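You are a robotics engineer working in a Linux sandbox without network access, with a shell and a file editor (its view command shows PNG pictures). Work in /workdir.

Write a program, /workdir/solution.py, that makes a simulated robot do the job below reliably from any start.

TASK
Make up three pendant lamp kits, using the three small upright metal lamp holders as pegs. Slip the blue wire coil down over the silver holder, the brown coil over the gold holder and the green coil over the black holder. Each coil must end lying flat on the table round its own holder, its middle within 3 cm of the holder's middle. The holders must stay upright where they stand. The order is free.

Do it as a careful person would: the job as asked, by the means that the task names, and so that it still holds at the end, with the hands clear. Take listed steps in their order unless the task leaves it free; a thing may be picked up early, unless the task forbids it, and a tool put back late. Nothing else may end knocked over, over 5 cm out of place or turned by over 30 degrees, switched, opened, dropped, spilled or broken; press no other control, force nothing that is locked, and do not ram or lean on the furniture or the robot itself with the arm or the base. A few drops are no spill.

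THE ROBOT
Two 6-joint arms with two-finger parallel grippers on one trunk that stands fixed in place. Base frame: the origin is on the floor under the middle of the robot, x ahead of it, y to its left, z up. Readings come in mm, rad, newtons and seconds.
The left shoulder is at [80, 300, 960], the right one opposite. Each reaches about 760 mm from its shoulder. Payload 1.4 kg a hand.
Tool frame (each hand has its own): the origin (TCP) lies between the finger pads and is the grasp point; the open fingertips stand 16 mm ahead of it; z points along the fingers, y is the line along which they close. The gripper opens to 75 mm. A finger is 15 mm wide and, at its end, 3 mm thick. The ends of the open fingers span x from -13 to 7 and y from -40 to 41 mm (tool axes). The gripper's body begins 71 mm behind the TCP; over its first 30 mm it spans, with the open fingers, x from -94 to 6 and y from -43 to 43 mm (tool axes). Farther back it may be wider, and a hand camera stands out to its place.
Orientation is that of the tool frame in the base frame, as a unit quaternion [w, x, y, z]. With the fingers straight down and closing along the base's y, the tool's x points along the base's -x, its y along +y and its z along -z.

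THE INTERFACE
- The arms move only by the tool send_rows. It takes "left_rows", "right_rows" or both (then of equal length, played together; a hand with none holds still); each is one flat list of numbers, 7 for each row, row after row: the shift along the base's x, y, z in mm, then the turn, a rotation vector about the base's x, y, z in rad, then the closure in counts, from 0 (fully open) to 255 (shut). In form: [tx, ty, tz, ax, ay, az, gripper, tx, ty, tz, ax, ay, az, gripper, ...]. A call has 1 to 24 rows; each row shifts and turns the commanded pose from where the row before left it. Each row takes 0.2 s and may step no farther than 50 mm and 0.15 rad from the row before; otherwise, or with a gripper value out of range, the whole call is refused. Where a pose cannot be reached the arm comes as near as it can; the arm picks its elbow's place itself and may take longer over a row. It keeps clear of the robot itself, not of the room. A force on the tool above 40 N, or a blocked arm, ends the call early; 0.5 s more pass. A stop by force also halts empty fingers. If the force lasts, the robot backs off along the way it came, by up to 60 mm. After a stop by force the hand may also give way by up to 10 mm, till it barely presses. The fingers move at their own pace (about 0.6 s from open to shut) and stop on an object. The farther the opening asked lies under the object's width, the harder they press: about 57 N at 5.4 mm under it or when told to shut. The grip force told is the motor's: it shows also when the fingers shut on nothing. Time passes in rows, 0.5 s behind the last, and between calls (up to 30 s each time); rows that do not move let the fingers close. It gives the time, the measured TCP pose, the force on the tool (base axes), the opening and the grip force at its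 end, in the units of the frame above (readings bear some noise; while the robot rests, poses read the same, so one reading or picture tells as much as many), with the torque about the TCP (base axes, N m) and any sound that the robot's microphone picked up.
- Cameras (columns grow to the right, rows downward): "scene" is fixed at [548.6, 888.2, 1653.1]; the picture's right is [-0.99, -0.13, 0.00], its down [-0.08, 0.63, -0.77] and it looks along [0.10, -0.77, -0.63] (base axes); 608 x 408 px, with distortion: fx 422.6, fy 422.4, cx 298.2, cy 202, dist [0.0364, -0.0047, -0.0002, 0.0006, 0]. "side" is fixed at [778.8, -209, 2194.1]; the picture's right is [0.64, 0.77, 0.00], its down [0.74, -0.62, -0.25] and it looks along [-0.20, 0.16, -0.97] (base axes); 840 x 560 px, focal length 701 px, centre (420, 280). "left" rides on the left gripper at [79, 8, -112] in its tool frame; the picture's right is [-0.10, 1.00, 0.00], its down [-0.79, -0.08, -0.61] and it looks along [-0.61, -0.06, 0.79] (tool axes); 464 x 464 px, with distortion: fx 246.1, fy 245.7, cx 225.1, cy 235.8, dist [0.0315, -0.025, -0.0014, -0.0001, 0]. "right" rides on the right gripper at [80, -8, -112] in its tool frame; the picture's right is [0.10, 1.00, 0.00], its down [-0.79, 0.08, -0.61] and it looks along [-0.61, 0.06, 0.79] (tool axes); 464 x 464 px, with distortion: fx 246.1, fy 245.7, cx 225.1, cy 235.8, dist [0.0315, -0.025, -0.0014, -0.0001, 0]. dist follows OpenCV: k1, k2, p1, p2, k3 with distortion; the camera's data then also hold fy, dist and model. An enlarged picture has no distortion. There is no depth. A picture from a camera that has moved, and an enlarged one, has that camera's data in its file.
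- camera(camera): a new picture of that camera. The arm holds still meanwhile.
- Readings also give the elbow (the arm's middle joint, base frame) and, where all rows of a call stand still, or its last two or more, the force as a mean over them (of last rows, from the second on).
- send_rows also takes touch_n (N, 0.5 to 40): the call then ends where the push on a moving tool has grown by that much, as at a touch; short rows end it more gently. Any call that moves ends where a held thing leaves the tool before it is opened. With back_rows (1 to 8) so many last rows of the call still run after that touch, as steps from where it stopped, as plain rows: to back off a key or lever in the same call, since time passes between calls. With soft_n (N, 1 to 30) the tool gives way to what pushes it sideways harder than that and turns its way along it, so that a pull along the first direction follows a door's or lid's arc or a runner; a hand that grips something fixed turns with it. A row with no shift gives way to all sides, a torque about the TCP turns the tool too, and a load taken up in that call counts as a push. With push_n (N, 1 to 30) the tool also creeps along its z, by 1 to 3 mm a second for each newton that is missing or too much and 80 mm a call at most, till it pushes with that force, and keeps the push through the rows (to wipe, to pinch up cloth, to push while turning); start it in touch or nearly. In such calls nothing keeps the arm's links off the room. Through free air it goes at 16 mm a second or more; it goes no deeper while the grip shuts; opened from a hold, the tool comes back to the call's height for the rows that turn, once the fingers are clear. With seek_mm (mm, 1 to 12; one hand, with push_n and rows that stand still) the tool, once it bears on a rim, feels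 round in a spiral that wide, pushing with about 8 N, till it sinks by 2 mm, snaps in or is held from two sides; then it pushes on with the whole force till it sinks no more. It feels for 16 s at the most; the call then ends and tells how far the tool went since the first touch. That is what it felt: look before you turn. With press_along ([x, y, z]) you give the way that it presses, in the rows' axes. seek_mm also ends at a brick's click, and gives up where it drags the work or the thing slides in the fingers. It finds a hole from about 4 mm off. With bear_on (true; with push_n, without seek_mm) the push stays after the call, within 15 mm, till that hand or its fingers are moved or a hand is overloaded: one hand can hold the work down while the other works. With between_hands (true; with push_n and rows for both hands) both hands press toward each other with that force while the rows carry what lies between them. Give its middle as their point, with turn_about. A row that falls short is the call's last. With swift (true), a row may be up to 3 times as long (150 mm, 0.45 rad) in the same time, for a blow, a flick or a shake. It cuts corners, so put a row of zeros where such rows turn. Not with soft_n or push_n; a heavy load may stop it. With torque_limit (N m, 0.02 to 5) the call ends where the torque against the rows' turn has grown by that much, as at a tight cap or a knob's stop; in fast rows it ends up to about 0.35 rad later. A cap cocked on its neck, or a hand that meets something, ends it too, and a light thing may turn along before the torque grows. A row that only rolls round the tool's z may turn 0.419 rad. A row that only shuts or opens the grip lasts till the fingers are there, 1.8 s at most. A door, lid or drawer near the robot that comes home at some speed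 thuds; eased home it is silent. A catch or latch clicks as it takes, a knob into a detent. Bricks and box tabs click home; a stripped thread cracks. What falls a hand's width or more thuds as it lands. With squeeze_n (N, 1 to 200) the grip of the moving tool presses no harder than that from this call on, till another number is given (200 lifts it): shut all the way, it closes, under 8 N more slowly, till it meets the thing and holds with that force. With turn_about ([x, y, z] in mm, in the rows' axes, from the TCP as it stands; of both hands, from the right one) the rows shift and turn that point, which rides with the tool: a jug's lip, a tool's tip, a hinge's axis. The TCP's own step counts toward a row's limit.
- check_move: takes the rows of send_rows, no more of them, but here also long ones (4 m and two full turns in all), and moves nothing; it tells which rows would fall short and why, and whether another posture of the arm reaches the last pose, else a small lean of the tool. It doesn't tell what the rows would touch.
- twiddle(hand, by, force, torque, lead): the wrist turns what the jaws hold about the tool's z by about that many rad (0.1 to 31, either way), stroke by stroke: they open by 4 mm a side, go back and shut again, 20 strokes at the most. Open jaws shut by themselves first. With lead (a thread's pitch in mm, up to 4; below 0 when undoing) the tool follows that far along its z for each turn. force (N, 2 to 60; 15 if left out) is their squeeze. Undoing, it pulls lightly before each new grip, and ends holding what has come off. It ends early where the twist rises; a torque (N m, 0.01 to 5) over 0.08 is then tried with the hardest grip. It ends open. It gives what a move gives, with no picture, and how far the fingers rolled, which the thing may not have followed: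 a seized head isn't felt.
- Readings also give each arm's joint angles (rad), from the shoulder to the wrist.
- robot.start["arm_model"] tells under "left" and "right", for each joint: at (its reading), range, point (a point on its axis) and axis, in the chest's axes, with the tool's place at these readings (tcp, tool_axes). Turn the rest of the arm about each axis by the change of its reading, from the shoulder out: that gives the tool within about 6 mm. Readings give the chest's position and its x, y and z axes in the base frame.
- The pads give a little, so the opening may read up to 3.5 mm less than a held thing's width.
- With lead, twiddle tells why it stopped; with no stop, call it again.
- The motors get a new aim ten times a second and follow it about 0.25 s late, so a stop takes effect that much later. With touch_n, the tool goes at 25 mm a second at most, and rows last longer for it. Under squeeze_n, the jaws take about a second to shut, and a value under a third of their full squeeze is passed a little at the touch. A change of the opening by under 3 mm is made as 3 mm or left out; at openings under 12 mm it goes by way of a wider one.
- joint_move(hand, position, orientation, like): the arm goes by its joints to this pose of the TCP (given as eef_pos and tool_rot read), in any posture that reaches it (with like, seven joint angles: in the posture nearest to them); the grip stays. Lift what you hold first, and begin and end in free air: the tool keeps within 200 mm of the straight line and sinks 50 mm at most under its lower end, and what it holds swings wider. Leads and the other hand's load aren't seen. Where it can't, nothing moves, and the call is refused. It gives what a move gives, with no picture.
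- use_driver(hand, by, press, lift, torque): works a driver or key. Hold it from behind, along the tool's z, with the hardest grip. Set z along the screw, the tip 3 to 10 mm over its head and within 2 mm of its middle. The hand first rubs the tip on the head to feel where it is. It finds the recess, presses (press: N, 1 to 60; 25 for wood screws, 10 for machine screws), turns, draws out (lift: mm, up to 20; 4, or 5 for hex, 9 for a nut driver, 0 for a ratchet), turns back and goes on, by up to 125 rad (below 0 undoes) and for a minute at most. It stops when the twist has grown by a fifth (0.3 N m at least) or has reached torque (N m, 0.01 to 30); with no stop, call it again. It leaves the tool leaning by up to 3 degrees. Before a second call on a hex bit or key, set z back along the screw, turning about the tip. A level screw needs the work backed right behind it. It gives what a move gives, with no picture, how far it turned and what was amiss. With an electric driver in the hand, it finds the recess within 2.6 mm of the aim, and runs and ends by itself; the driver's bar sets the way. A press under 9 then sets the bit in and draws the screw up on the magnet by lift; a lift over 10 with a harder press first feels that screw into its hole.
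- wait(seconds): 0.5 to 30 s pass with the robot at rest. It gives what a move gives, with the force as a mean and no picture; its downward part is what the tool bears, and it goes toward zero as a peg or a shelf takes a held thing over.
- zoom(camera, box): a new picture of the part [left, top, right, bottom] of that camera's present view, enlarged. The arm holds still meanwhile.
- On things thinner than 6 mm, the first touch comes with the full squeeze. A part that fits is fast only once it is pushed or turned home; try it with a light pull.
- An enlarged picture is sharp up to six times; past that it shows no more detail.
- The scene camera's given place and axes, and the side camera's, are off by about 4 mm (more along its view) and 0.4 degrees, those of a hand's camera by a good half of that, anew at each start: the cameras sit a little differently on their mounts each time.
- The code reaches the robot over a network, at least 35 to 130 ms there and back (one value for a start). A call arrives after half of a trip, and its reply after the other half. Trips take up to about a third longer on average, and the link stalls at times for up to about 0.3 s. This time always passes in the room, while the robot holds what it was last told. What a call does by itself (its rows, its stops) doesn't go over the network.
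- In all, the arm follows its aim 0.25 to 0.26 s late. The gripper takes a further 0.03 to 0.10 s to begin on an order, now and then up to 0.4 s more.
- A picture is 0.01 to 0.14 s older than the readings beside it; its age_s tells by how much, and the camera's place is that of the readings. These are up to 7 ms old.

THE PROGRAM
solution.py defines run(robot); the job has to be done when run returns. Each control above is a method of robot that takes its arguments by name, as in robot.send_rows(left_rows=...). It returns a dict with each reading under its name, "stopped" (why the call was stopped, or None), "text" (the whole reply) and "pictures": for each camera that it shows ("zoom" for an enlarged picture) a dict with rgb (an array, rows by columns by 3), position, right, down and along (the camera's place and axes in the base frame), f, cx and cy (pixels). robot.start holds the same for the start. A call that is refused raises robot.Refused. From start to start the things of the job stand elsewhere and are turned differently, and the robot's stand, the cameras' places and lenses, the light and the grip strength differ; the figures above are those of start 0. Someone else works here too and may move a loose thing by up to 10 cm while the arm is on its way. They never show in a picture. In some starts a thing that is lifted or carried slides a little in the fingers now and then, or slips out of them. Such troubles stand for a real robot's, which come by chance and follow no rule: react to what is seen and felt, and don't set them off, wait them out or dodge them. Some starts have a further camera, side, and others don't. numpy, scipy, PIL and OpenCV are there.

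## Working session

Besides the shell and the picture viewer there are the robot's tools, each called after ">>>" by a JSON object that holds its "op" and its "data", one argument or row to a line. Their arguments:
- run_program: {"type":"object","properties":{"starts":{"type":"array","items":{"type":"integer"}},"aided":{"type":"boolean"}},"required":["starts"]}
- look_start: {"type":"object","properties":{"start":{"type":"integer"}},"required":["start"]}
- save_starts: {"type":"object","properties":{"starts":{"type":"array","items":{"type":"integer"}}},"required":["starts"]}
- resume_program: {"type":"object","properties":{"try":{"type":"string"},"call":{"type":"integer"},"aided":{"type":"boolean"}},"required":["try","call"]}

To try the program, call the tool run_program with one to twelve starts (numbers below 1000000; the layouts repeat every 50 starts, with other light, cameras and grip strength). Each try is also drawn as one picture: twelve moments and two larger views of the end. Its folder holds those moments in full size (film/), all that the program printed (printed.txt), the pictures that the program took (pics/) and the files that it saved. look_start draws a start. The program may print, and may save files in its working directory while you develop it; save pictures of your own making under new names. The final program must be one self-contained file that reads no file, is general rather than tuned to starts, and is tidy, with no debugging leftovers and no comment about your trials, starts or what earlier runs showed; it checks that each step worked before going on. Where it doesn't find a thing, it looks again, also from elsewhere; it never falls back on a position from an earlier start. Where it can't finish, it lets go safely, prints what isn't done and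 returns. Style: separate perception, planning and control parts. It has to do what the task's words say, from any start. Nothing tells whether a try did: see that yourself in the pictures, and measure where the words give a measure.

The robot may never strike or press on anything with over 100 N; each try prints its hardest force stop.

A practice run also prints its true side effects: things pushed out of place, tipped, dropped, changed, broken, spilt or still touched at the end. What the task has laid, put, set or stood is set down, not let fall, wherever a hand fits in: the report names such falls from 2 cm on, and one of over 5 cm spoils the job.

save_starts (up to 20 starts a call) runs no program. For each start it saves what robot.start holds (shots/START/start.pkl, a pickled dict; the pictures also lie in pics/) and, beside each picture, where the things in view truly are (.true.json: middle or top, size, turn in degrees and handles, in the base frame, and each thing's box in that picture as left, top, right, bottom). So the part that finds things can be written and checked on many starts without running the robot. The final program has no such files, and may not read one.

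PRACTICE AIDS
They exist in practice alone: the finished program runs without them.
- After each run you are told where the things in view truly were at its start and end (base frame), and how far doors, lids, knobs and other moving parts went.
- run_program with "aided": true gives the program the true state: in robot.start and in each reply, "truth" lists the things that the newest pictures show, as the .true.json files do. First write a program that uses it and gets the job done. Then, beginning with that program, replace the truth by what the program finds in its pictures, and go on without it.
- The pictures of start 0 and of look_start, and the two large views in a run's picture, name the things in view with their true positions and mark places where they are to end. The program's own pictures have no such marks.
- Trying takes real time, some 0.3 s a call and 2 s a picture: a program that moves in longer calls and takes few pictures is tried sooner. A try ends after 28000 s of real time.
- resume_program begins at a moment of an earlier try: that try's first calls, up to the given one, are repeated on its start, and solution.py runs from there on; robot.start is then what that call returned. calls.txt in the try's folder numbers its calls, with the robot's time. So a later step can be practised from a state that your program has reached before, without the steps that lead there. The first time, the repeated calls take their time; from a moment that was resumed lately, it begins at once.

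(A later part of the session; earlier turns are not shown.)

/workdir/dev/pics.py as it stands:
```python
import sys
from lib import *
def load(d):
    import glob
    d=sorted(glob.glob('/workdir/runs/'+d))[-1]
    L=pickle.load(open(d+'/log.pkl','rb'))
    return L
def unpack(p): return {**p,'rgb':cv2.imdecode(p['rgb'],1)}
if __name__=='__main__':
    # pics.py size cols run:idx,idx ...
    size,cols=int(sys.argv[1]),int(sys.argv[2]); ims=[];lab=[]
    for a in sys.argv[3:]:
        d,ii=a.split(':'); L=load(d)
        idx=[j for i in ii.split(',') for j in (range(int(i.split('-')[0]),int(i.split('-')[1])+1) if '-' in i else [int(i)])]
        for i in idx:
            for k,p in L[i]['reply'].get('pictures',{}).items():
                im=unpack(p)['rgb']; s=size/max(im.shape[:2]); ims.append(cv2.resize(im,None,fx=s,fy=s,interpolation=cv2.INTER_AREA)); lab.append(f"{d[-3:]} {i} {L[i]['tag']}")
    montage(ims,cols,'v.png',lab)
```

>>> {"op": "run_program", "data": {
  "starts": [208,558,505,510,513,500,501,504,507,512,515,519],
  "aided": true
}}

```text
start 208: the program ran to its end; ended at 457 s after 216 calls; force stops 0; side effects: none; picture: runs/024_start208/film.png
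truly, at the start (base frame, mm): wire coil middle [540.0, 209.0, 895.0], turned 177.0 degrees; store table top [680.0, -50.0, 880.0], turned -90.0 degrees; wire coil middle [543.0, -26.0, 895.0], turned 0.0 degrees; wire coil middle [474.0, -243.0, 895.0], turned 53.0 degrees; lamp holder middle [710.0, -246.0, 911.0], turned -180.0 degrees; lamp holder middle [713.0, 242.0, 911.0], turned -180.0 degrees
truly, at the end (base frame, mm): wire coil middle [725.0, 237.0, 895.0], turned -164.0 degrees; store table top [680.0, -50.0, 880.0], turned -90.0 degrees; wire coil middle [785.0, -39.0, 895.0], turned -45.0 degrees; wire coil middle [719.0, -241.0, 895.0], turned 70.0 degrees
A setback with the blue coil: stopped in row 5 (left hand): the held thing left the tool; the commanded pose is now the measured one.
A setback with the brown coil: stopped in row 24 (right hand): the arm was blocked; the commanded pose is now the measured one.

start 558: the program ran to its end; ended at 383 s after 190 calls; force stops 0; side effects: none; picture: runs/024_start558/film.png
truly, at the start (base frame, mm): wire coil middle [540.0, 209.0, 895.0], turned 177.0 degrees; store table top [680.0, -50.0, 880.0], turned -90.0 degrees; wire coil middle [543.0, -26.0, 895.0], turned 0.0 degrees; wire coil middle [474.0, -243.0, 895.0], turned 53.0 degrees; lamp holder middle [710.0, -246.0, 911.0], turned -180.0 degrees; lamp holder middle [713.0, 242.0, 911.0], turned -180.0 degrees
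truly, at the end (base frame, mm): wire coil middle [727.0, 239.0, 895.0], turned 150.0 degrees; store table top [680.0, -50.0, 880.0], turned -90.0 degrees; wire coil middle [790.0, -32.0, 895.0], turned -34.0 degrees; wire coil middle [721.0, -242.0, 895.0], turned 71.0 degrees
A setback with the brown coil: stopped in row 24 (right hand): the arm was blocked; the commanded pose is now the measured one.

start 505: the program ran to its end; ended at 337 s after 157 calls; force stops 0; side effects: none; picture: runs/024_start505/film.png
truly, at the start (base frame, mm): wire coil middle [463.0, 214.0, 895.0], turned 104.0 degrees; store table top [630.0, -50.0, 880.0], turned -90.0 degrees; wire coil middle [442.0, 3.0, 895.0], turned -87.0 degrees; wire coil middle [465.0, -282.0, 895.0], turned 89.0 degrees; lamp holder middle [620.0, -366.0, 911.0], turned -180.0 degrees; lamp holder middle [673.0, 212.0, 911.0], turned -180.0 degrees; lamp holder middle [580.0, 33.0, 911.0], turned -180.0 degrees
truly, at the end (base frame, mm): wire coil middle [684.0, 216.0, 895.0], turned 113.0 degrees; store table top [630.0, -50.0, 880.0], turned -90.0 degrees; wire coil middle [587.0, 39.0, 895.0], turned -117.0 degrees; wire coil middle [619.0, -363.0, 895.0], turned 85.0 degrees; lamp holder middle [620.0, -366.0, 911.0], turned -180.0 degrees
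A setback with the blue coil: stopped in row 9 (left hand): the held thing left the tool; the commanded pose is now the measured one.

start 510: the program ran to its end; ended at 285 s after 142 calls; force stops 0; side effects: none; picture: runs/024_start510/film.png
truly, at the start (base frame, mm): wire coil middle [423.0, 232.0, 895.0], turned -58.0 degrees; store table top [630.0, -50.0, 880.0], turned -90.0 degrees; wire coil middle [485.0, -13.0, 895.0], turned 76.0 degrees; wire coil middle [421.0, -244.0, 895.0], turned 138.0 degrees; lamp holder middle [584.0, 319.0, 911.0], turned -180.0 degrees
truly, at the end (base frame, mm): wire coil middle [598.0, 324.0, 895.0], turned -62.0 degrees; store table top [630.0, -50.0, 880.0], turned -90.0 degrees; wire coil middle [712.0, -11.0, 895.0], turned 78.0 degrees; wire coil middle [752.0, -246.0, 895.0], turned 126.0 degrees; lamp holder middle [584.0, 319.0, 911.0], turned -180.0 degrees

start 513: the program ran to its end; ended at 438 s after 195 calls; force stops 0; side effects: none; picture: runs/024_start513/film.png
truly, at the start (base frame, mm): wire coil middle [469.0, 215.0, 895.0], turned -80.0 degrees; store table top [630.0, -150.0, 880.0], turned -90.0 degrees; wire coil middle [398.0, -111.0, 895.0], turned -89.0 degrees; wire coil middle [448.0, -418.0, 895.0], turned 164.0 degrees; lamp holder middle [571.0, 74.0, 911.0], turned -180.0 degrees; lamp holder middle [727.0, -374.0, 911.0], turned -180.0 degrees
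truly, at the end (base frame, mm): wire coil middle [578.0, 69.0, 895.0], turned -48.0 degrees; store table top [630.0, -150.0, 880.0], turned -90.0 degrees; wire coil middle [759.0, -98.0, 895.0], turned -90.0 degrees; wire coil middle [732.0, -356.0, 895.0], turned 165.0 degrees
A setback with the blue coil: stopped in row 15 (left hand): the held thing left the tool; the commanded pose is now the measured one.
A setback with the green coil: stopped in row 9 (right hand): the held thing left the tool; the commanded pose is now the measured one.

start 500: the program ran to its end; ended at 312 s after 141 calls; force stops 0; side effects: none; picture: runs/024_start500/film.png
truly, at the start (base frame, mm): wire coil middle [559.0, 102.0, 895.0], turned 177.0 degrees; store table top [680.0, -100.0, 880.0], turned -90.0 degrees; wire coil middle [487.0, -95.0, 895.0], turned -98.0 degrees; wire coil middle [507.0, -322.0, 895.0], turned 107.0 degrees; lamp holder middle [643.0, -334.0, 911.0], turned -180.0 degrees; lamp holder middle [613.0, -76.0, 911.0], turned -180.0 degrees; lamp holder middle [698.0, 96.0, 911.0], turned -180.0 degrees
truly, at the end (base frame, mm): wire coil middle [707.0, 93.0, 895.0], turned 147.0 degrees; store table top [680.0, -100.0, 880.0], turned -90.0 degrees; wire coil middle [622.0, -73.0, 895.0], turned -130.0 degrees; wire coil middle [649.0, -336.0, 895.0], turned 70.0 degrees; lamp holder middle [643.0, -334.0, 911.0], turned -180.0 degrees

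start 501: the program ran to its end; ended at 328 s after 160 calls; force stops 0; side effects: none; picture: runs/024_start501/film.png
truly, at the start (base frame, mm): wire coil middle [508.0, 239.0, 895.0], turned 0.0 degrees; store table top [680.0, -100.0, 880.0], turned -90.0 degrees; wire coil middle [564.0, 26.0, 895.0], turned -147.0 degrees; wire coil middle [505.0, -320.0, 895.0], turned -21.0 degrees; lamp holder middle [627.0, 225.0, 911.0], turned -180.0 degrees; lamp holder middle [681.0, -362.0, 911.0], turned -180.0 degrees
truly, at the end (base frame, mm): wire coil middle [629.0, 226.0, 895.0], turned -22.0 degrees; store table top [680.0, -100.0, 880.0], turned -90.0 degrees; wire coil middle [734.0, -128.0, 895.0], turned -117.0 degrees; wire coil middle [687.0, -369.0, 895.0], turned 6.0 degrees; lamp holder middle [627.0, 225.0, 911.0], turned -180.0 degrees; lamp holder middle [681.0, -362.0, 911.0], turned -180.0 degrees

start 504: the program ran to its end; ended at 292 s after 140 calls; force stops 0; side effects: none; picture: runs/024_start504/film.png
truly, at the start (base frame, mm): wire coil middle [475.0, 300.0, 895.0], turned -172.0 degrees; store table top [680.0, -50.0, 880.0], turned -90.0 degrees; wire coil middle [512.0, -13.0, 895.0], turned -171.0 degrees; wire coil middle [533.0, -256.0, 895.0], turned 109.0 degrees; lamp holder middle [610.0, 278.0, 911.0], turned -180.0 degrees; lamp holder middle [733.0, -230.0, 911.0], turned -180.0 degrees
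truly, at the end (base frame, mm): wire coil middle [621.0, 280.0, 895.0], turned -158.0 degrees; store table top [680.0, -50.0, 880.0], turned -90.0 degrees; wire coil middle [668.0, -3.0, 895.0], turned -139.0 degrees; wire coil middle [742.0, -228.0, 895.0], turned 82.0 degrees; lamp holder middle [610.0, 278.0, 911.0], turned -180.0 degrees

start 507: the program ran to its end; ended at 296 s after 142 calls; force stops 0; side effects: none; picture: runs/024_start507/film.png
truly, at the start (base frame, mm): wire coil middle [466.0, 340.0, 895.0], turned -166.0 degrees; store table top [630.0, -50.0, 880.0], turned -90.0 degrees; wire coil middle [455.0, 98.0, 895.0], turned -118.0 degrees; wire coil middle [496.0, -303.0, 895.0], turned 96.0 degrees
truly, at the end (base frame, mm): wire coil middle [759.0, 257.0, 895.0], turned -165.0 degrees; store table top [630.0, -50.0, 880.0], turned -90.0 degrees; wire coil middle [743.0, 49.0, 895.0], turned -131.0 degrees; wire coil middle [775.0, -247.0, 895.0], turned 88.0 degrees

start 512: the program ran to its end; ended at 316 s after 146 calls; force stops 0; side effects: none; picture: runs/024_start512/film.png
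truly, at the start (base frame, mm): wire coil middle [462.0, 221.0, 895.0], turned -176.0 degrees; store table top [680.0, -100.0, 880.0], turned -90.0 degrees; wire coil middle [519.0, -54.0, 895.0], turned -61.0 degrees; wire coil middle [532.0, -374.0, 895.0], turned 163.0 degrees; lamp holder middle [599.0, 168.0, 911.0], turned -180.0 degrees; lamp holder middle [696.0, -315.0, 911.0], turned -180.0 degrees
truly, at the end (base frame, mm): wire coil middle [613.0, 166.0, 895.0], turned -169.0 degrees; store table top [680.0, -100.0, 880.0], turned -90.0 degrees; wire coil middle [716.0, -92.0, 895.0], turned -13.0 degrees; wire coil middle [710.0, -318.0, 895.0], turned -167.0 degrees; lamp holder middle [599.0, 168.0, 911.0], turned -180.0 degrees

start 515: the program ran to its end; ended at 286 s after 138 calls; force stops 0; side effects: none; picture: runs/024_start515/film.png
truly, at the start (base frame, mm): wire coil middle [437.0, 231.0, 895.0], turned 147.0 degrees; store table top [630.0, -50.0, 880.0], turned -90.0 degrees; wire coil middle [463.0, -42.0, 895.0], turned 138.0 degrees; wire coil middle [468.0, -299.0, 895.0], turned -84.0 degrees; lamp holder middle [640.0, 227.0, 911.0], turned -180.0 degrees; lamp holder middle [679.0, -212.0, 911.0], turned -180.0 degrees
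truly, at the end (base frame, mm): wire coil middle [641.0, 229.0, 895.0], turned 152.0 degrees; store table top [630.0, -50.0, 880.0], turned -90.0 degrees; wire coil middle [686.0, 7.0, 895.0], turned 101.0 degrees; wire coil middle [693.0, -215.0, 895.0], turned -107.0 degrees; lamp holder middle [640.0, 227.0, 911.0], turned -180.0 degrees

start 519: the program ran to its end; ended at 302 s after 141 calls; force stops 0; side effects: wire coil was dropped, not set down; picture: runs/024_start519/film.png
truly, at the start (base frame, mm): wire coil middle [441.0, 153.0, 895.0], turned 85.0 degrees; store table top [680.0, -100.0, 880.0], turned -90.0 degrees; wire coil middle [459.0, -63.0, 895.0], turned 24.0 degrees; wire coil middle [512.0, -273.0, 895.0], turned 168.0 degrees; lamp holder middle [592.0, 270.0, 911.0], turned -180.0 degrees; lamp holder middle [649.0, -372.0, 911.0], turned -180.0 degrees
truly, at the end (base frame, mm): wire coil middle [605.0, 270.0, 895.0], turned 68.0 degrees; store table top [680.0, -100.0, 880.0], turned -90.0 degrees; wire coil middle [828.0, -127.0, 895.0], turned 29.0 degrees; wire coil middle [659.0, -374.0, 895.0], turned -167.0 degrees; lamp holder middle [592.0, 270.0, 911.0], turned -180.0 degrees; lamp holder middle [649.0, -372.0, 911.0], turned -180.0 degrees
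```

```bash
cd /workdir; cat dev/tr.sh dev/f.sh; W=230 dev/tr.sh 024_start519 | head -120; cat runs/024_start519/printed.txt; ls runs/024_start519
```

```text
#!/bin/bash
# tr.sh run [pattern]: main lines of a trace
grep -v '^\[.\{9\}\]   ' /workdir/runs/$1/trace.txt | grep -E "${2:-.}" | cut -c1-${W:-235}
#!/bin/bash
W=260 /workdir/dev/tr.sh $1 "$2" | sed 's/shift.*skew \[[^]]*\]//; s/; the comma.*//; s/err \[[^]]*\]//; s/\[.coil., .holder.\]//; s/  */ /g' | cut -c1-${C:-170}
[ 10  10.3] survey scene 6 {'green': array([ 515.2, -271.4]), 'blue': array([445. , 153.8]), 'brown': array([462.9, -62.7])} {'green': array([ 651.6, -369.6]), 'brown': array([ 819.2, -118.7]), 'blue': array([596. , 269.9])}
[ 16  10.3] measure scene blue ['coil', 'holder'] ring [444.6 153.  894.5] tilt 0 h 0 err [ 3.6 -0.  -0.5] dt 0 holder [595.8 269.9] RELERR [-0.1  0. ] tie 86 hat 426 off 191 
[ 16  10.3] measure scene brown ['coil', 'holder'] ring [462.9 -62.9 894.5] tilt 0 h 0 err [ 3.9  0.1 -0.5] dt 0 holder [ 819.  -118.2] tie 24 hat 480 off 360 
[ 16  10.3] measure scene green ['coil', 'holder'] ring [ 515.2 -271.8  894.5] tilt 0 h 0 err [ 3.2  1.2 -0.5] dt 0 holder [ 651.1 -369.6] RELERR [ 1.2 -1.2] tie 168 hat 284 off 167 
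[ 16  10.3] PICK blue left cost 0.5 heading 18 side 1 lean 8 cant 0 goal None
[ 22  41.9] sight ring [444.7 153.2 894.5] tilt 0 h 0 err [ 3.7  0.2 -0.5] dt 0 holder [595.8 269.9] RELERR [-0.   0.3] tie 80 shift [23.  20.3 -6.2] skew [-0.4  5.3  0. ]
[ 28  59.2] TOOK blue left cost 0.5 heading 18 side 1 lean 8 cant 0 goal None gap 24.5
[ 32  61.7] track ring [446.8 148.1 916.7] tilt 0 h 22 err [ 3.8 -0.9 -0.3] dt 0 holder [595.5 269.4] RELERR [ 0.3 -0.3] shift [25.5 23.7 -5.8] skew [-1.1  6.3 -0. ] grip [17.3  9.1 16.8] 0.03 gap 24.5 sl 115
[ 37  70.6] track ring [532.5 255.1 970.2] tilt 36 h 34 err [4.5 0.1 0.2] dt 0 holder [596.  270.4] RELERR [ 0.5 -0.4] shift [22.9 20.7 -4.7] skew [-2.4  5.9 -1.1] grip [16.4  8.8 16.4] 0.03 gap 24.2 sl 216
[ 37  70.6] hook heading -3 tilt 32 depth 72 aside 0
[ 42  77.0] track ring [581.9 276.5 962.4] tilt 33 h 29 err [ 3.9  0.5 -0.6] dt -1 holder [596.  270.4] RELERR [-0.1  0.1] shift [24.2 23.4 -3.3] skew [-2.7  6.1 -1.3] grip [16.9  4.2 16. ] 0.01 gap 22.0 sl 168
[ 47  83.9] track* ring [583.8 270.6 933.4] tilt 33 h 1 err [ 3.8 -0.4 -0.6] dt -0 holder [596.1 269.7] RELERR [-0.4 -0.1] shift [21.8 21.9 -5.1] skew [-2.3  5.4 -1. ] grip [16.2  4.1 15.4] 0.02 gap 22.0 sl 185
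[ 47  83.9] HOOKED True room 19
[ 58 104.7] measure scene blue ['coil', 'holder'] ring [608.9 269.8 894.5] tilt 0 h 0 err [ 3.9 -0.2 -0.5] dt 0 holder [595.9 269.4] RELERR [-0.   0.4] tie 68 hat 234 off 13 SEATED
[ 58 104.7] measure scene brown ['coil', 'holder'] ring [462.9 -63.  894.5] tilt 0 h 0 err [ 3.9 -0.  -0.5] dt 0 holder [ 819.  -118.1] tie 24 hat 480 off 360 
[ 58 104.7] measure scene green ['coil', 'holder'] ring [ 515.1 -271.9  894.5] tilt 0 h 0 err [ 3.1  1.1 -0.5] dt 0 holder [ 650.6 -369.7] RELERR [ 1.5 -1.2] tie 168 hat 284 off 167 
[ 58 104.7] PICK green right cost 0.8 heading -34 side -1 lean 8 cant 0 goal None
[ 63 130.2] sight ring [ 515.1 -272.   894.5] tilt 0 h 0 err [ 3.1  1.  -0.5] dt 0 holder [ 650.6 -369.7] RELERR [ 1.5 -1.3] tie 170 shift [-3.2 -4.3  4.3] skew [ 0.1 -1.1  0. ]
[ 70 150.1] TOOK green right cost 0.8 heading -34 side -1 lean 8 cant 0 goal None gap 22.3
[ 74 152.6] track ring [ 508.  -266.8  913.7] tilt 1 h 18 err [ 3.   1.2 -1.3] dt -0 holder [ 650.9 -369.9] RELERR [ 1.1 -1. ] shift [-3.4  0.5  2.6] skew [-0.7 -0.7  0. ] grip [17.9 -5.1 19. ] 0.0 gap 22.3 sl 71
[ 78 159.4] track ring [ 589.8 -351.7  967.3] tilt 36 h 32 err [ 2.8  1.3 -0.7] dt -0 holder [ 651.9 -368.9] RELERR [-0.1 -1.9] shift [-4.3  2.4  6.2] skew [-1.2  0.2 -0.5] grip [17.5 -6.7 20.8] -0.01 gap 22.3 sl 142
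[ 78 159.4] hook heading -7 tilt 32 depth 72 aside 0
[ 83 165.9] track ring [ 639.6 -367.2  962.2] tilt 33 h 30 err [ 1.6  1.8 -0.8] dt 1 holder [ 650.4 -371.4] RELERR [0.2 1.2] shift [-4.2  4.2  5. ] skew [-1.6 -0.1 -0.7] grip [18.  -5.8 20.2] -0.01 gap 22.3 sl 87
[ 88 173.3] track* ring [ 639.  -367.7  932.2] tilt 32 h 1 err [ 2.   2.3 -0.8] dt -0 holder [ 650.9 -371.4] RELERR [0.1 1.7] shift [-5.6  6.2  5.2] skew [-1.8 -0.5 -0.8] grip [17.7 -5.8 20.4] -0.01 gap 22.3 sl 102
[ 88 173.3] HOOKED True room 18
[ 99 194.2] measure scene blue ['coil', 'holder'] ring [609.  269.8 894.5] tilt 0 h 0 err [ 4.  -0.2 -0.5] dt 0 holder [596.1 269.3] RELERR [-0.2  0.4] tie 68 hat 234 off 13 SEATED
[ 99 194.2] measure scene brown ['coil', 'holder'] ring [463.1 -63.  894.5] tilt 0 h 0 err [ 4.1 -0.  -0.5] dt 0 holder [ 818.8 -118.3] RELERR [ 2.3 -0.7] tie 24 hat 479 off 360 
[ 99 194.2] measure scene green ['coil', 'holder'] ring [ 661.  -372.8  894.5] tilt 0 h 0 err [ 2.   1.2 -0.5] dt 0 holder [ 650.9 -370.5] RELERR [ 0.1 -0.3] tie 14 hat 106 off 10 SEATED
[ 99 194.2] PICK brown right cost 4.4 heading 2 side -1 lean 16 cant 0 goal None
[105 219.8] sight ring [463.  -62.7 894.5] tilt 0 h 0 err [ 4.   0.3 -0.5] dt 0 holder [ 818.8 -118.3] RELERR [ 2.2 -0.4] tie 26 shift [-0.2  1.4  1.8] skew [-0.6 -1.1  0. ]
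[112 239.8] TOOK brown right cost 4.4 heading 2 side -1 lean 16 cant 0 goal None gap 22.3
[116 242.4] track ring [456.2 -62.4 915.9] tilt 1 h 20 err [ 3.2 -0.4 -0.1] dt 0 holder [ 819.  -118.8] RELERR [ 1.2 -0.7] shift [-5.6 -0.2 -3.8] skew [ 0.2 -2.1  0. ] grip [20.6  1.1 13.1] 0.03 gap 22.3 sl 83
[121 253.3] track ring [ 731.7 -140.5  996.1] tilt 59 h 44 err [ 2.7 -0.5  0.1] dt 0 holder [ 819.5 -118.3] RELERR [ 0.2 -1.2] shift [-10.1   8.7  -3.5] skew [-1.1 -1.6 -1.7] grip [16.3  2.2 14.6] 0.04 gap 22.3 sl 69
[121 253.3] hook heading 13 tilt 56 depth 72 aside 0
[125 258.7] track ring [ 781.1 -127.4  994.9] tilt 58 h 43 err [ 3.1 -0.4 -1.1] dt 0 holder [ 819.2 -118.4] RELERR [ 0.9 -1. ] shift [-10.1   7.1   6.1] skew [-2.   0.4 -2.2] grip [16.5 -2.2 21.4] -0.01 gap 22.3 sl 19
[130 267.0] track* ring [ 779.7 -129.4  949.8] tilt 55 h -0 err [ 2.7  0.6 -1.2] dt -0 holder [ 819.2 -119. ] RELERR [0.5 0.6] shift [-13.6   9.5  -2.4] skew [-1.6 -1.2 -2.2] grip [13.2  0.7 19.2] 0.02 gap 22.3 sl 25
[130 267.0] HOOKED True room 16
[141 288.6] measure scene blue ['coil', 'holder'] ring [608.8 269.8 894.5] tilt 0 h 0 err [ 3.8 -0.2 -0.5] dt 0 holder [595.9 269.2] RELERR [-0.2  0.5] tie 68 hat 234 off 13 SEATED
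[141 288.6] measure scene brown ['coil', 'holder'] ring [ 829.7 -127.   894.5] tilt 0 h 0 err [ 1.7  0.  -0.5] dt 0 holder [ 819. -119.] RELERR [-0.2  0. ] tie 28 hat 249 off 13 SEATED
[141 288.6] measure scene green ['coil', 'holder'] ring [ 661.  -372.9  894.5] tilt 0 h 0 err [ 2.   1.1 -0.5] dt 0 holder [ 651.1 -370.2] RELERR [-0.1 -0.7] tie 14 hat 106 off 10 SEATED
[141 288.6] cpu 135
calls.txt
film
film.png
log.pkl
pics
printed.txt
solution.py
trace.txt
```

View /workdir/runs/024_start519/film.png

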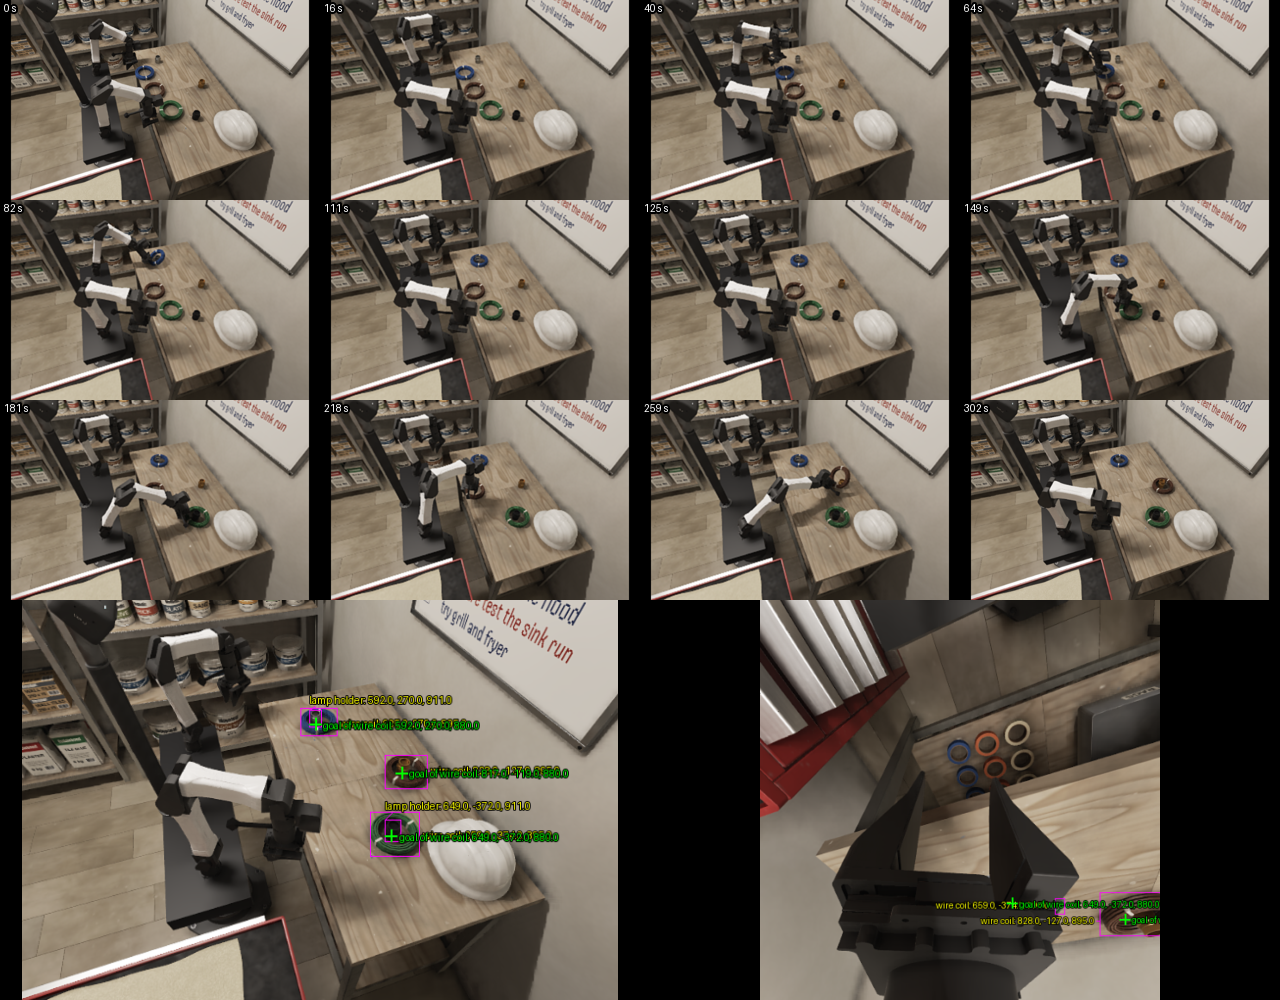

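```bash
cd /workdir; cat dev/calls.py; sed -n '/\[12[1-9]/,/\[13[5-9]/p' runs/024_start519/trace.txt | cut -c1-220 | head -60; python3 dev/calls.py 024_start519 124 136 | cut -c1-250; sed -n 120,140p runs/024_start519/calls.txt | cut -c1-300
```

```text
from pics import *
import sys
L=load(sys.argv[1]); a,b=int(sys.argv[2]),int(sys.argv[3])
for i,e in enumerate(L[a:b+1],a):
    if e['call'] not in('send_rows',): continue
    n=[k for k in e['kw']][0].split('_')[0]; r=e['reply']; rows=np.array(e['kw'][n+'_rows']).reshape(-1,7); h=e['state']['hands'][n]
    ch=Chain(L[0]['reply'],n)
    print(i,e['tag'],len(rows),'d',rows[:,:3].sum(0).round(0),'g',rows[-1,6],'pos',np.round(r[n+'_eef_pos']),'cmd-read',(h['cmd'][0]-r[n+'_eef_pos']).round(0),'slack %.0f'%ch.solve(Pose(*h['cmd']))[1],'F',np.round(r[n+'_wrist_force']),'gap',r[n+'_finger_gap'],r['stopped'] or '')
[121 253.3]       fit [241, 223] sup 0.88 mis 30 [-2.6  0.2 -3.2] 2.2
[121 253.3]       holder 608 None
[121 253.3]       holder 840 gold 0.83 [0.5 0.5]
[121 253.3] track ring [ 731.7 -140.5  996.1] tilt 59 h 44 err [ 2.7 -0.5  0.1] dt 0 holder [ 819.5 -118.3] RELERR [ 0.2 -1.2] shift [-10.1   8.7  -3.5] skew [-1.1 -1.6 -1.7] grip [16.3  2.2 14.6] 0.04 gap 22.3 sl 69
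[121 253.3] hook heading 13 tilt 56 depth 72 aside 0
[122 258.7]     hook_on 5 off [ 2.3  0.4 17. ] lag [ 0.1 -0.8 -0.9  0.1 -0.3  0.2] trim [0. 0. 0. 0. 0. 0.]
[123 258.7]       fit [234] sup 0.54 mis 21 [ 2.   4.5 -1.7] 2.3
[123 258.7]       fit [234] sup 0.54 mis 21 [-8.5 -1.5  4.9] 2.4
[123 258.7]       fit [234] sup 0.58 mis 21 [-19.1  -7.3  11.6] 3.2
[125 258.7]       fit [200, 215] sup 0.92 mis 30 [-2.1 -4.9  0.1] 2.3
[125 258.7]       holder 608 gold 0.56 [-1.  -0.5]
[125 258.7]       holder 840 gold 0.81 [0. 0.]
[125 258.7] track ring [ 781.1 -127.4  994.9] tilt 58 h 43 err [ 3.1 -0.4 -1.1] dt 0 holder [ 819.2 -118.4] RELERR [ 0.9 -1. ] shift [-10.1   7.1   6.1] skew [-2.   0.4 -2.2] grip [16.5 -2.2 21.4] -0.01 gap 22.3 sl 19
[126 265.0]     lower 8 off [ 3.4  1.5 23.4] lag [ 0.1 -1.3 -1.1  0.4 -0.1  0.1] trim [0. 0. 0. 0. 0. 0.]
[127 267.0]     lower 4 off [-2.6 -2.2  0.4] lag [-0.2 -0.2 -0.7  2.2  0.2  0.1] trim [0. 0. 0. 0. 0. 0.]
[128 267.0]       fit [236] sup 0.50 mis 21 [ 0.4 -4.7  3.4] 2.7
[128 267.0]       fit [236] sup 0.58 mis 22 [-7.8 -8.4 10.9] 1.8
[128 267.0]       fit [236] sup 0.46 mis 24 [-16.2  -9.4  15.4] 1.2
[130 267.0]       fit [237, 234] sup 0.88 mis 33 [-0.9  3.2  0.7] 1.7
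[130 267.0]       holder 608 gold 0.69 [ 0.  -1.5]
[130 267.0]       holder 840 gold 0.84 [0. 0.]
[130 267.0] track* ring [ 779.7 -129.4  949.8] tilt 55 h -0 err [ 2.7  0.6 -1.2] dt -0 holder [ 819.2 -119. ] RELERR [0.5 0.6] shift [-13.6   9.5  -2.4] skew [-1.6 -1.2 -2.2] grip [13.2  0.7 19.2] 0.02 gap 22.3 sl 25
[130 267.0] HOOKED True room 16
[133 280.3]     park 6 off [ 3.2  1.  -4.9] lag [ 0.1  1.3 -1.3  0.2 -0.3  0.2] trim [0. 0. 0. 0. 0. 0.]
[135 288.6]     transit 29 off [2.3 2.5 0.7] lag [ 0.6  0.5 -0.6  0.4  0.2  0.5] trim [0. 0. 0. 0. 0. 0.]
126 lower 11 d [  2.   0. -28.] g 255.0 pos [ 753. -133.  923.] cmd-read [16.  3. 51.] slack 22 F [ 1. -0. -2.] gap 22.3 
127 lower 7 d [-13.  -3. -56.] g 255.0 pos [ 747. -136.  900.] cmd-read [ 9.  4. 19.] slack 25 F [0. 0. 1.] gap 22.3 
131 release 24 d [0. 0. 0.] g 116.0 pos [ 757. -134.  916.] cmd-read [-0.  1.  2.] slack 25 F [-0.  0. -1.] gap 41.5 
132 release 6 d [0. 0. 0.] g 95.0 pos [ 757. -134.  916.] cmd-read [-0.  1.  2.] slack 25 F [ 2.  0. -1.] gap 47.4 
133 park 9 d [-30. -18.  57.] g 95.0 pos [ 729. -150.  970.] cmd-read [-3. -1.  5.] slack 42 F [ 7.  3. -0.] gap 47.4 
134 transit 24 d [-336. -103.   91.] g 95.0 pos [ 393. -252. 1063.] cmd-read [-144. -137.  -49.] slack 137 F [3. 1. 2.] gap 47.4 
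135 transit 11 d [-141. -135.  -53.] g 95.0 pos [ 251. -387. 1015.] cmd-read [-2. -2. -1.] slack 137 F [ 2. -0.  1.] gap 47.4 
120 254.9 s zoom
121 255.1 s zoom
122 258.7 s send_rows
123 258.9 s camera
124 260.4 s zoom
125 260.6 s zoom
126 265.0 s send_rows
127 267.0 s send_rows
128 267.2 s camera
129 269.1 s zoom
130 269.3 s zoom
131 276.1 s send_rows
132 277.9 s send_rows
133 280.3 s send_rows
134 285.8 s send_rows
135 288.6 s send_rows
136 288.7 s zoom
137 288.9 s zoom
138 294.9 s zoom
139 295.1 s zoom
140 301.5 s zoom
```

```bash
cd /workdir; cat dev/rel.py dev/summ.py; python3 dev/rel.py '024_*' | cut -c1-220
```

```text
from pics import *
import glob
# for each release: believed and true foot-to-holder geometry, and where the coil came to lie
for d in sorted(glob.glob('../runs/'+sys.argv[1])):
    L=load(d.split('/')[-1]); out=[]
    for i,e in enumerate(L):
        if e['tag']=='release' and L[i-1]['tag']=='track':
            n=[k for k in e['kw']][0].split('_')[0]; h=e['state']['hands'][n]
            hold=Ring(*h['hold']); pose=Pose(*h['pose']); fr=pose@grip_of(hold).inverse(); r=hold.moved(pose)
            if r.tilt<20*DEG: continue
            c=min(e['state']['holders'],key=lambda c:ground_distance(e['state']['holders'][c],r.centre)); H=e['state']['holders'][c]
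            j=next(j for j in range(i,len(L)) if L[j]['tag'] in('next_pick','take') or j==len(L)-1); W=L[j]['state']
            def tr(rng,name,p):
                o=[o for k in rng for o in L[k]['reply'].get('truth',[]) if L[k]['reply'].get('pictures') and o['name']==name and ground_distance(np.array(o['centre']),p)<60]
                return np.array(o[0]['centre']) if o else None
            tc=tr(range(i-1,i-4,-1),'wire coil',r.centre); th=tr(range(i-1,-1,-1),'lamp holder',H)
            ax=np.array([level(heading_of(fr)),level(heading_of(fr)+np.pi/2)])
            f=lambda v:'(%3.0f,%3.0f)'%tuple(ax@v)
            out.append(f"{c[:2]} t{r.tilt/DEG:.0f} aim{f(laid_flat(fr)-H)} err{f(r.centre-tc-H+th) if tc is not None and th is not None else '(   ?   )'} end{f(W['coils'][c][0]-W['holders'][c])} mv{ground_distance(W['holders'][c],H):.0f}")
    print(d[-11:],' | '.join(out))
import sys,glob,re
# one line a run: final offsets, tilts, distance from the hat; setbacks and stops
for d in sorted(glob.glob('/workdir/runs/'+sys.argv[1]),key=lambda d:(d.split('/')[-1][:3],int(d.split('start')[-1]))):
    try: T=open(d+'/trace.txt').read().split('\n')
    except Exception: continue
    last={}
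    for l in T:
        m=re.search(r'measure \w+ (\w+) .*tilt (\d+) h .*hat (\d+) off (\d+) ?(SEATED)?',l)
        if m:
            dt=re.search(r'dt (-?\d+)',l); last[m[1]]=f"{m[1][:2]} off{m[4]}"+(f" hat{m[3]}" if int(m[3])<100 else '')+(f" TILT{m[2]}" if m[2]!='0' else '')+(f" dt{dt[1]}" if dt and dt[1] not in('0','-0') else '')+('' if m[5] else ' NOT')
    n=lambda p:sum(bool(re.search(p,l)) for l in T)
    print(d.split('/')[-1],' | '.join(last.values()),'picks',n('PICK'),'slides',n(r'TOOK.*goal \['),'stops',n('STOP/'),'sights',n(r'\] sight r'),'tracks',n(r'\] track\*? r'),'surveys',n(r'\] survey'),'gaps',[l.split()[-1] for l in T if 'TOOK' in l],T[-2].split(']')[-1])
```

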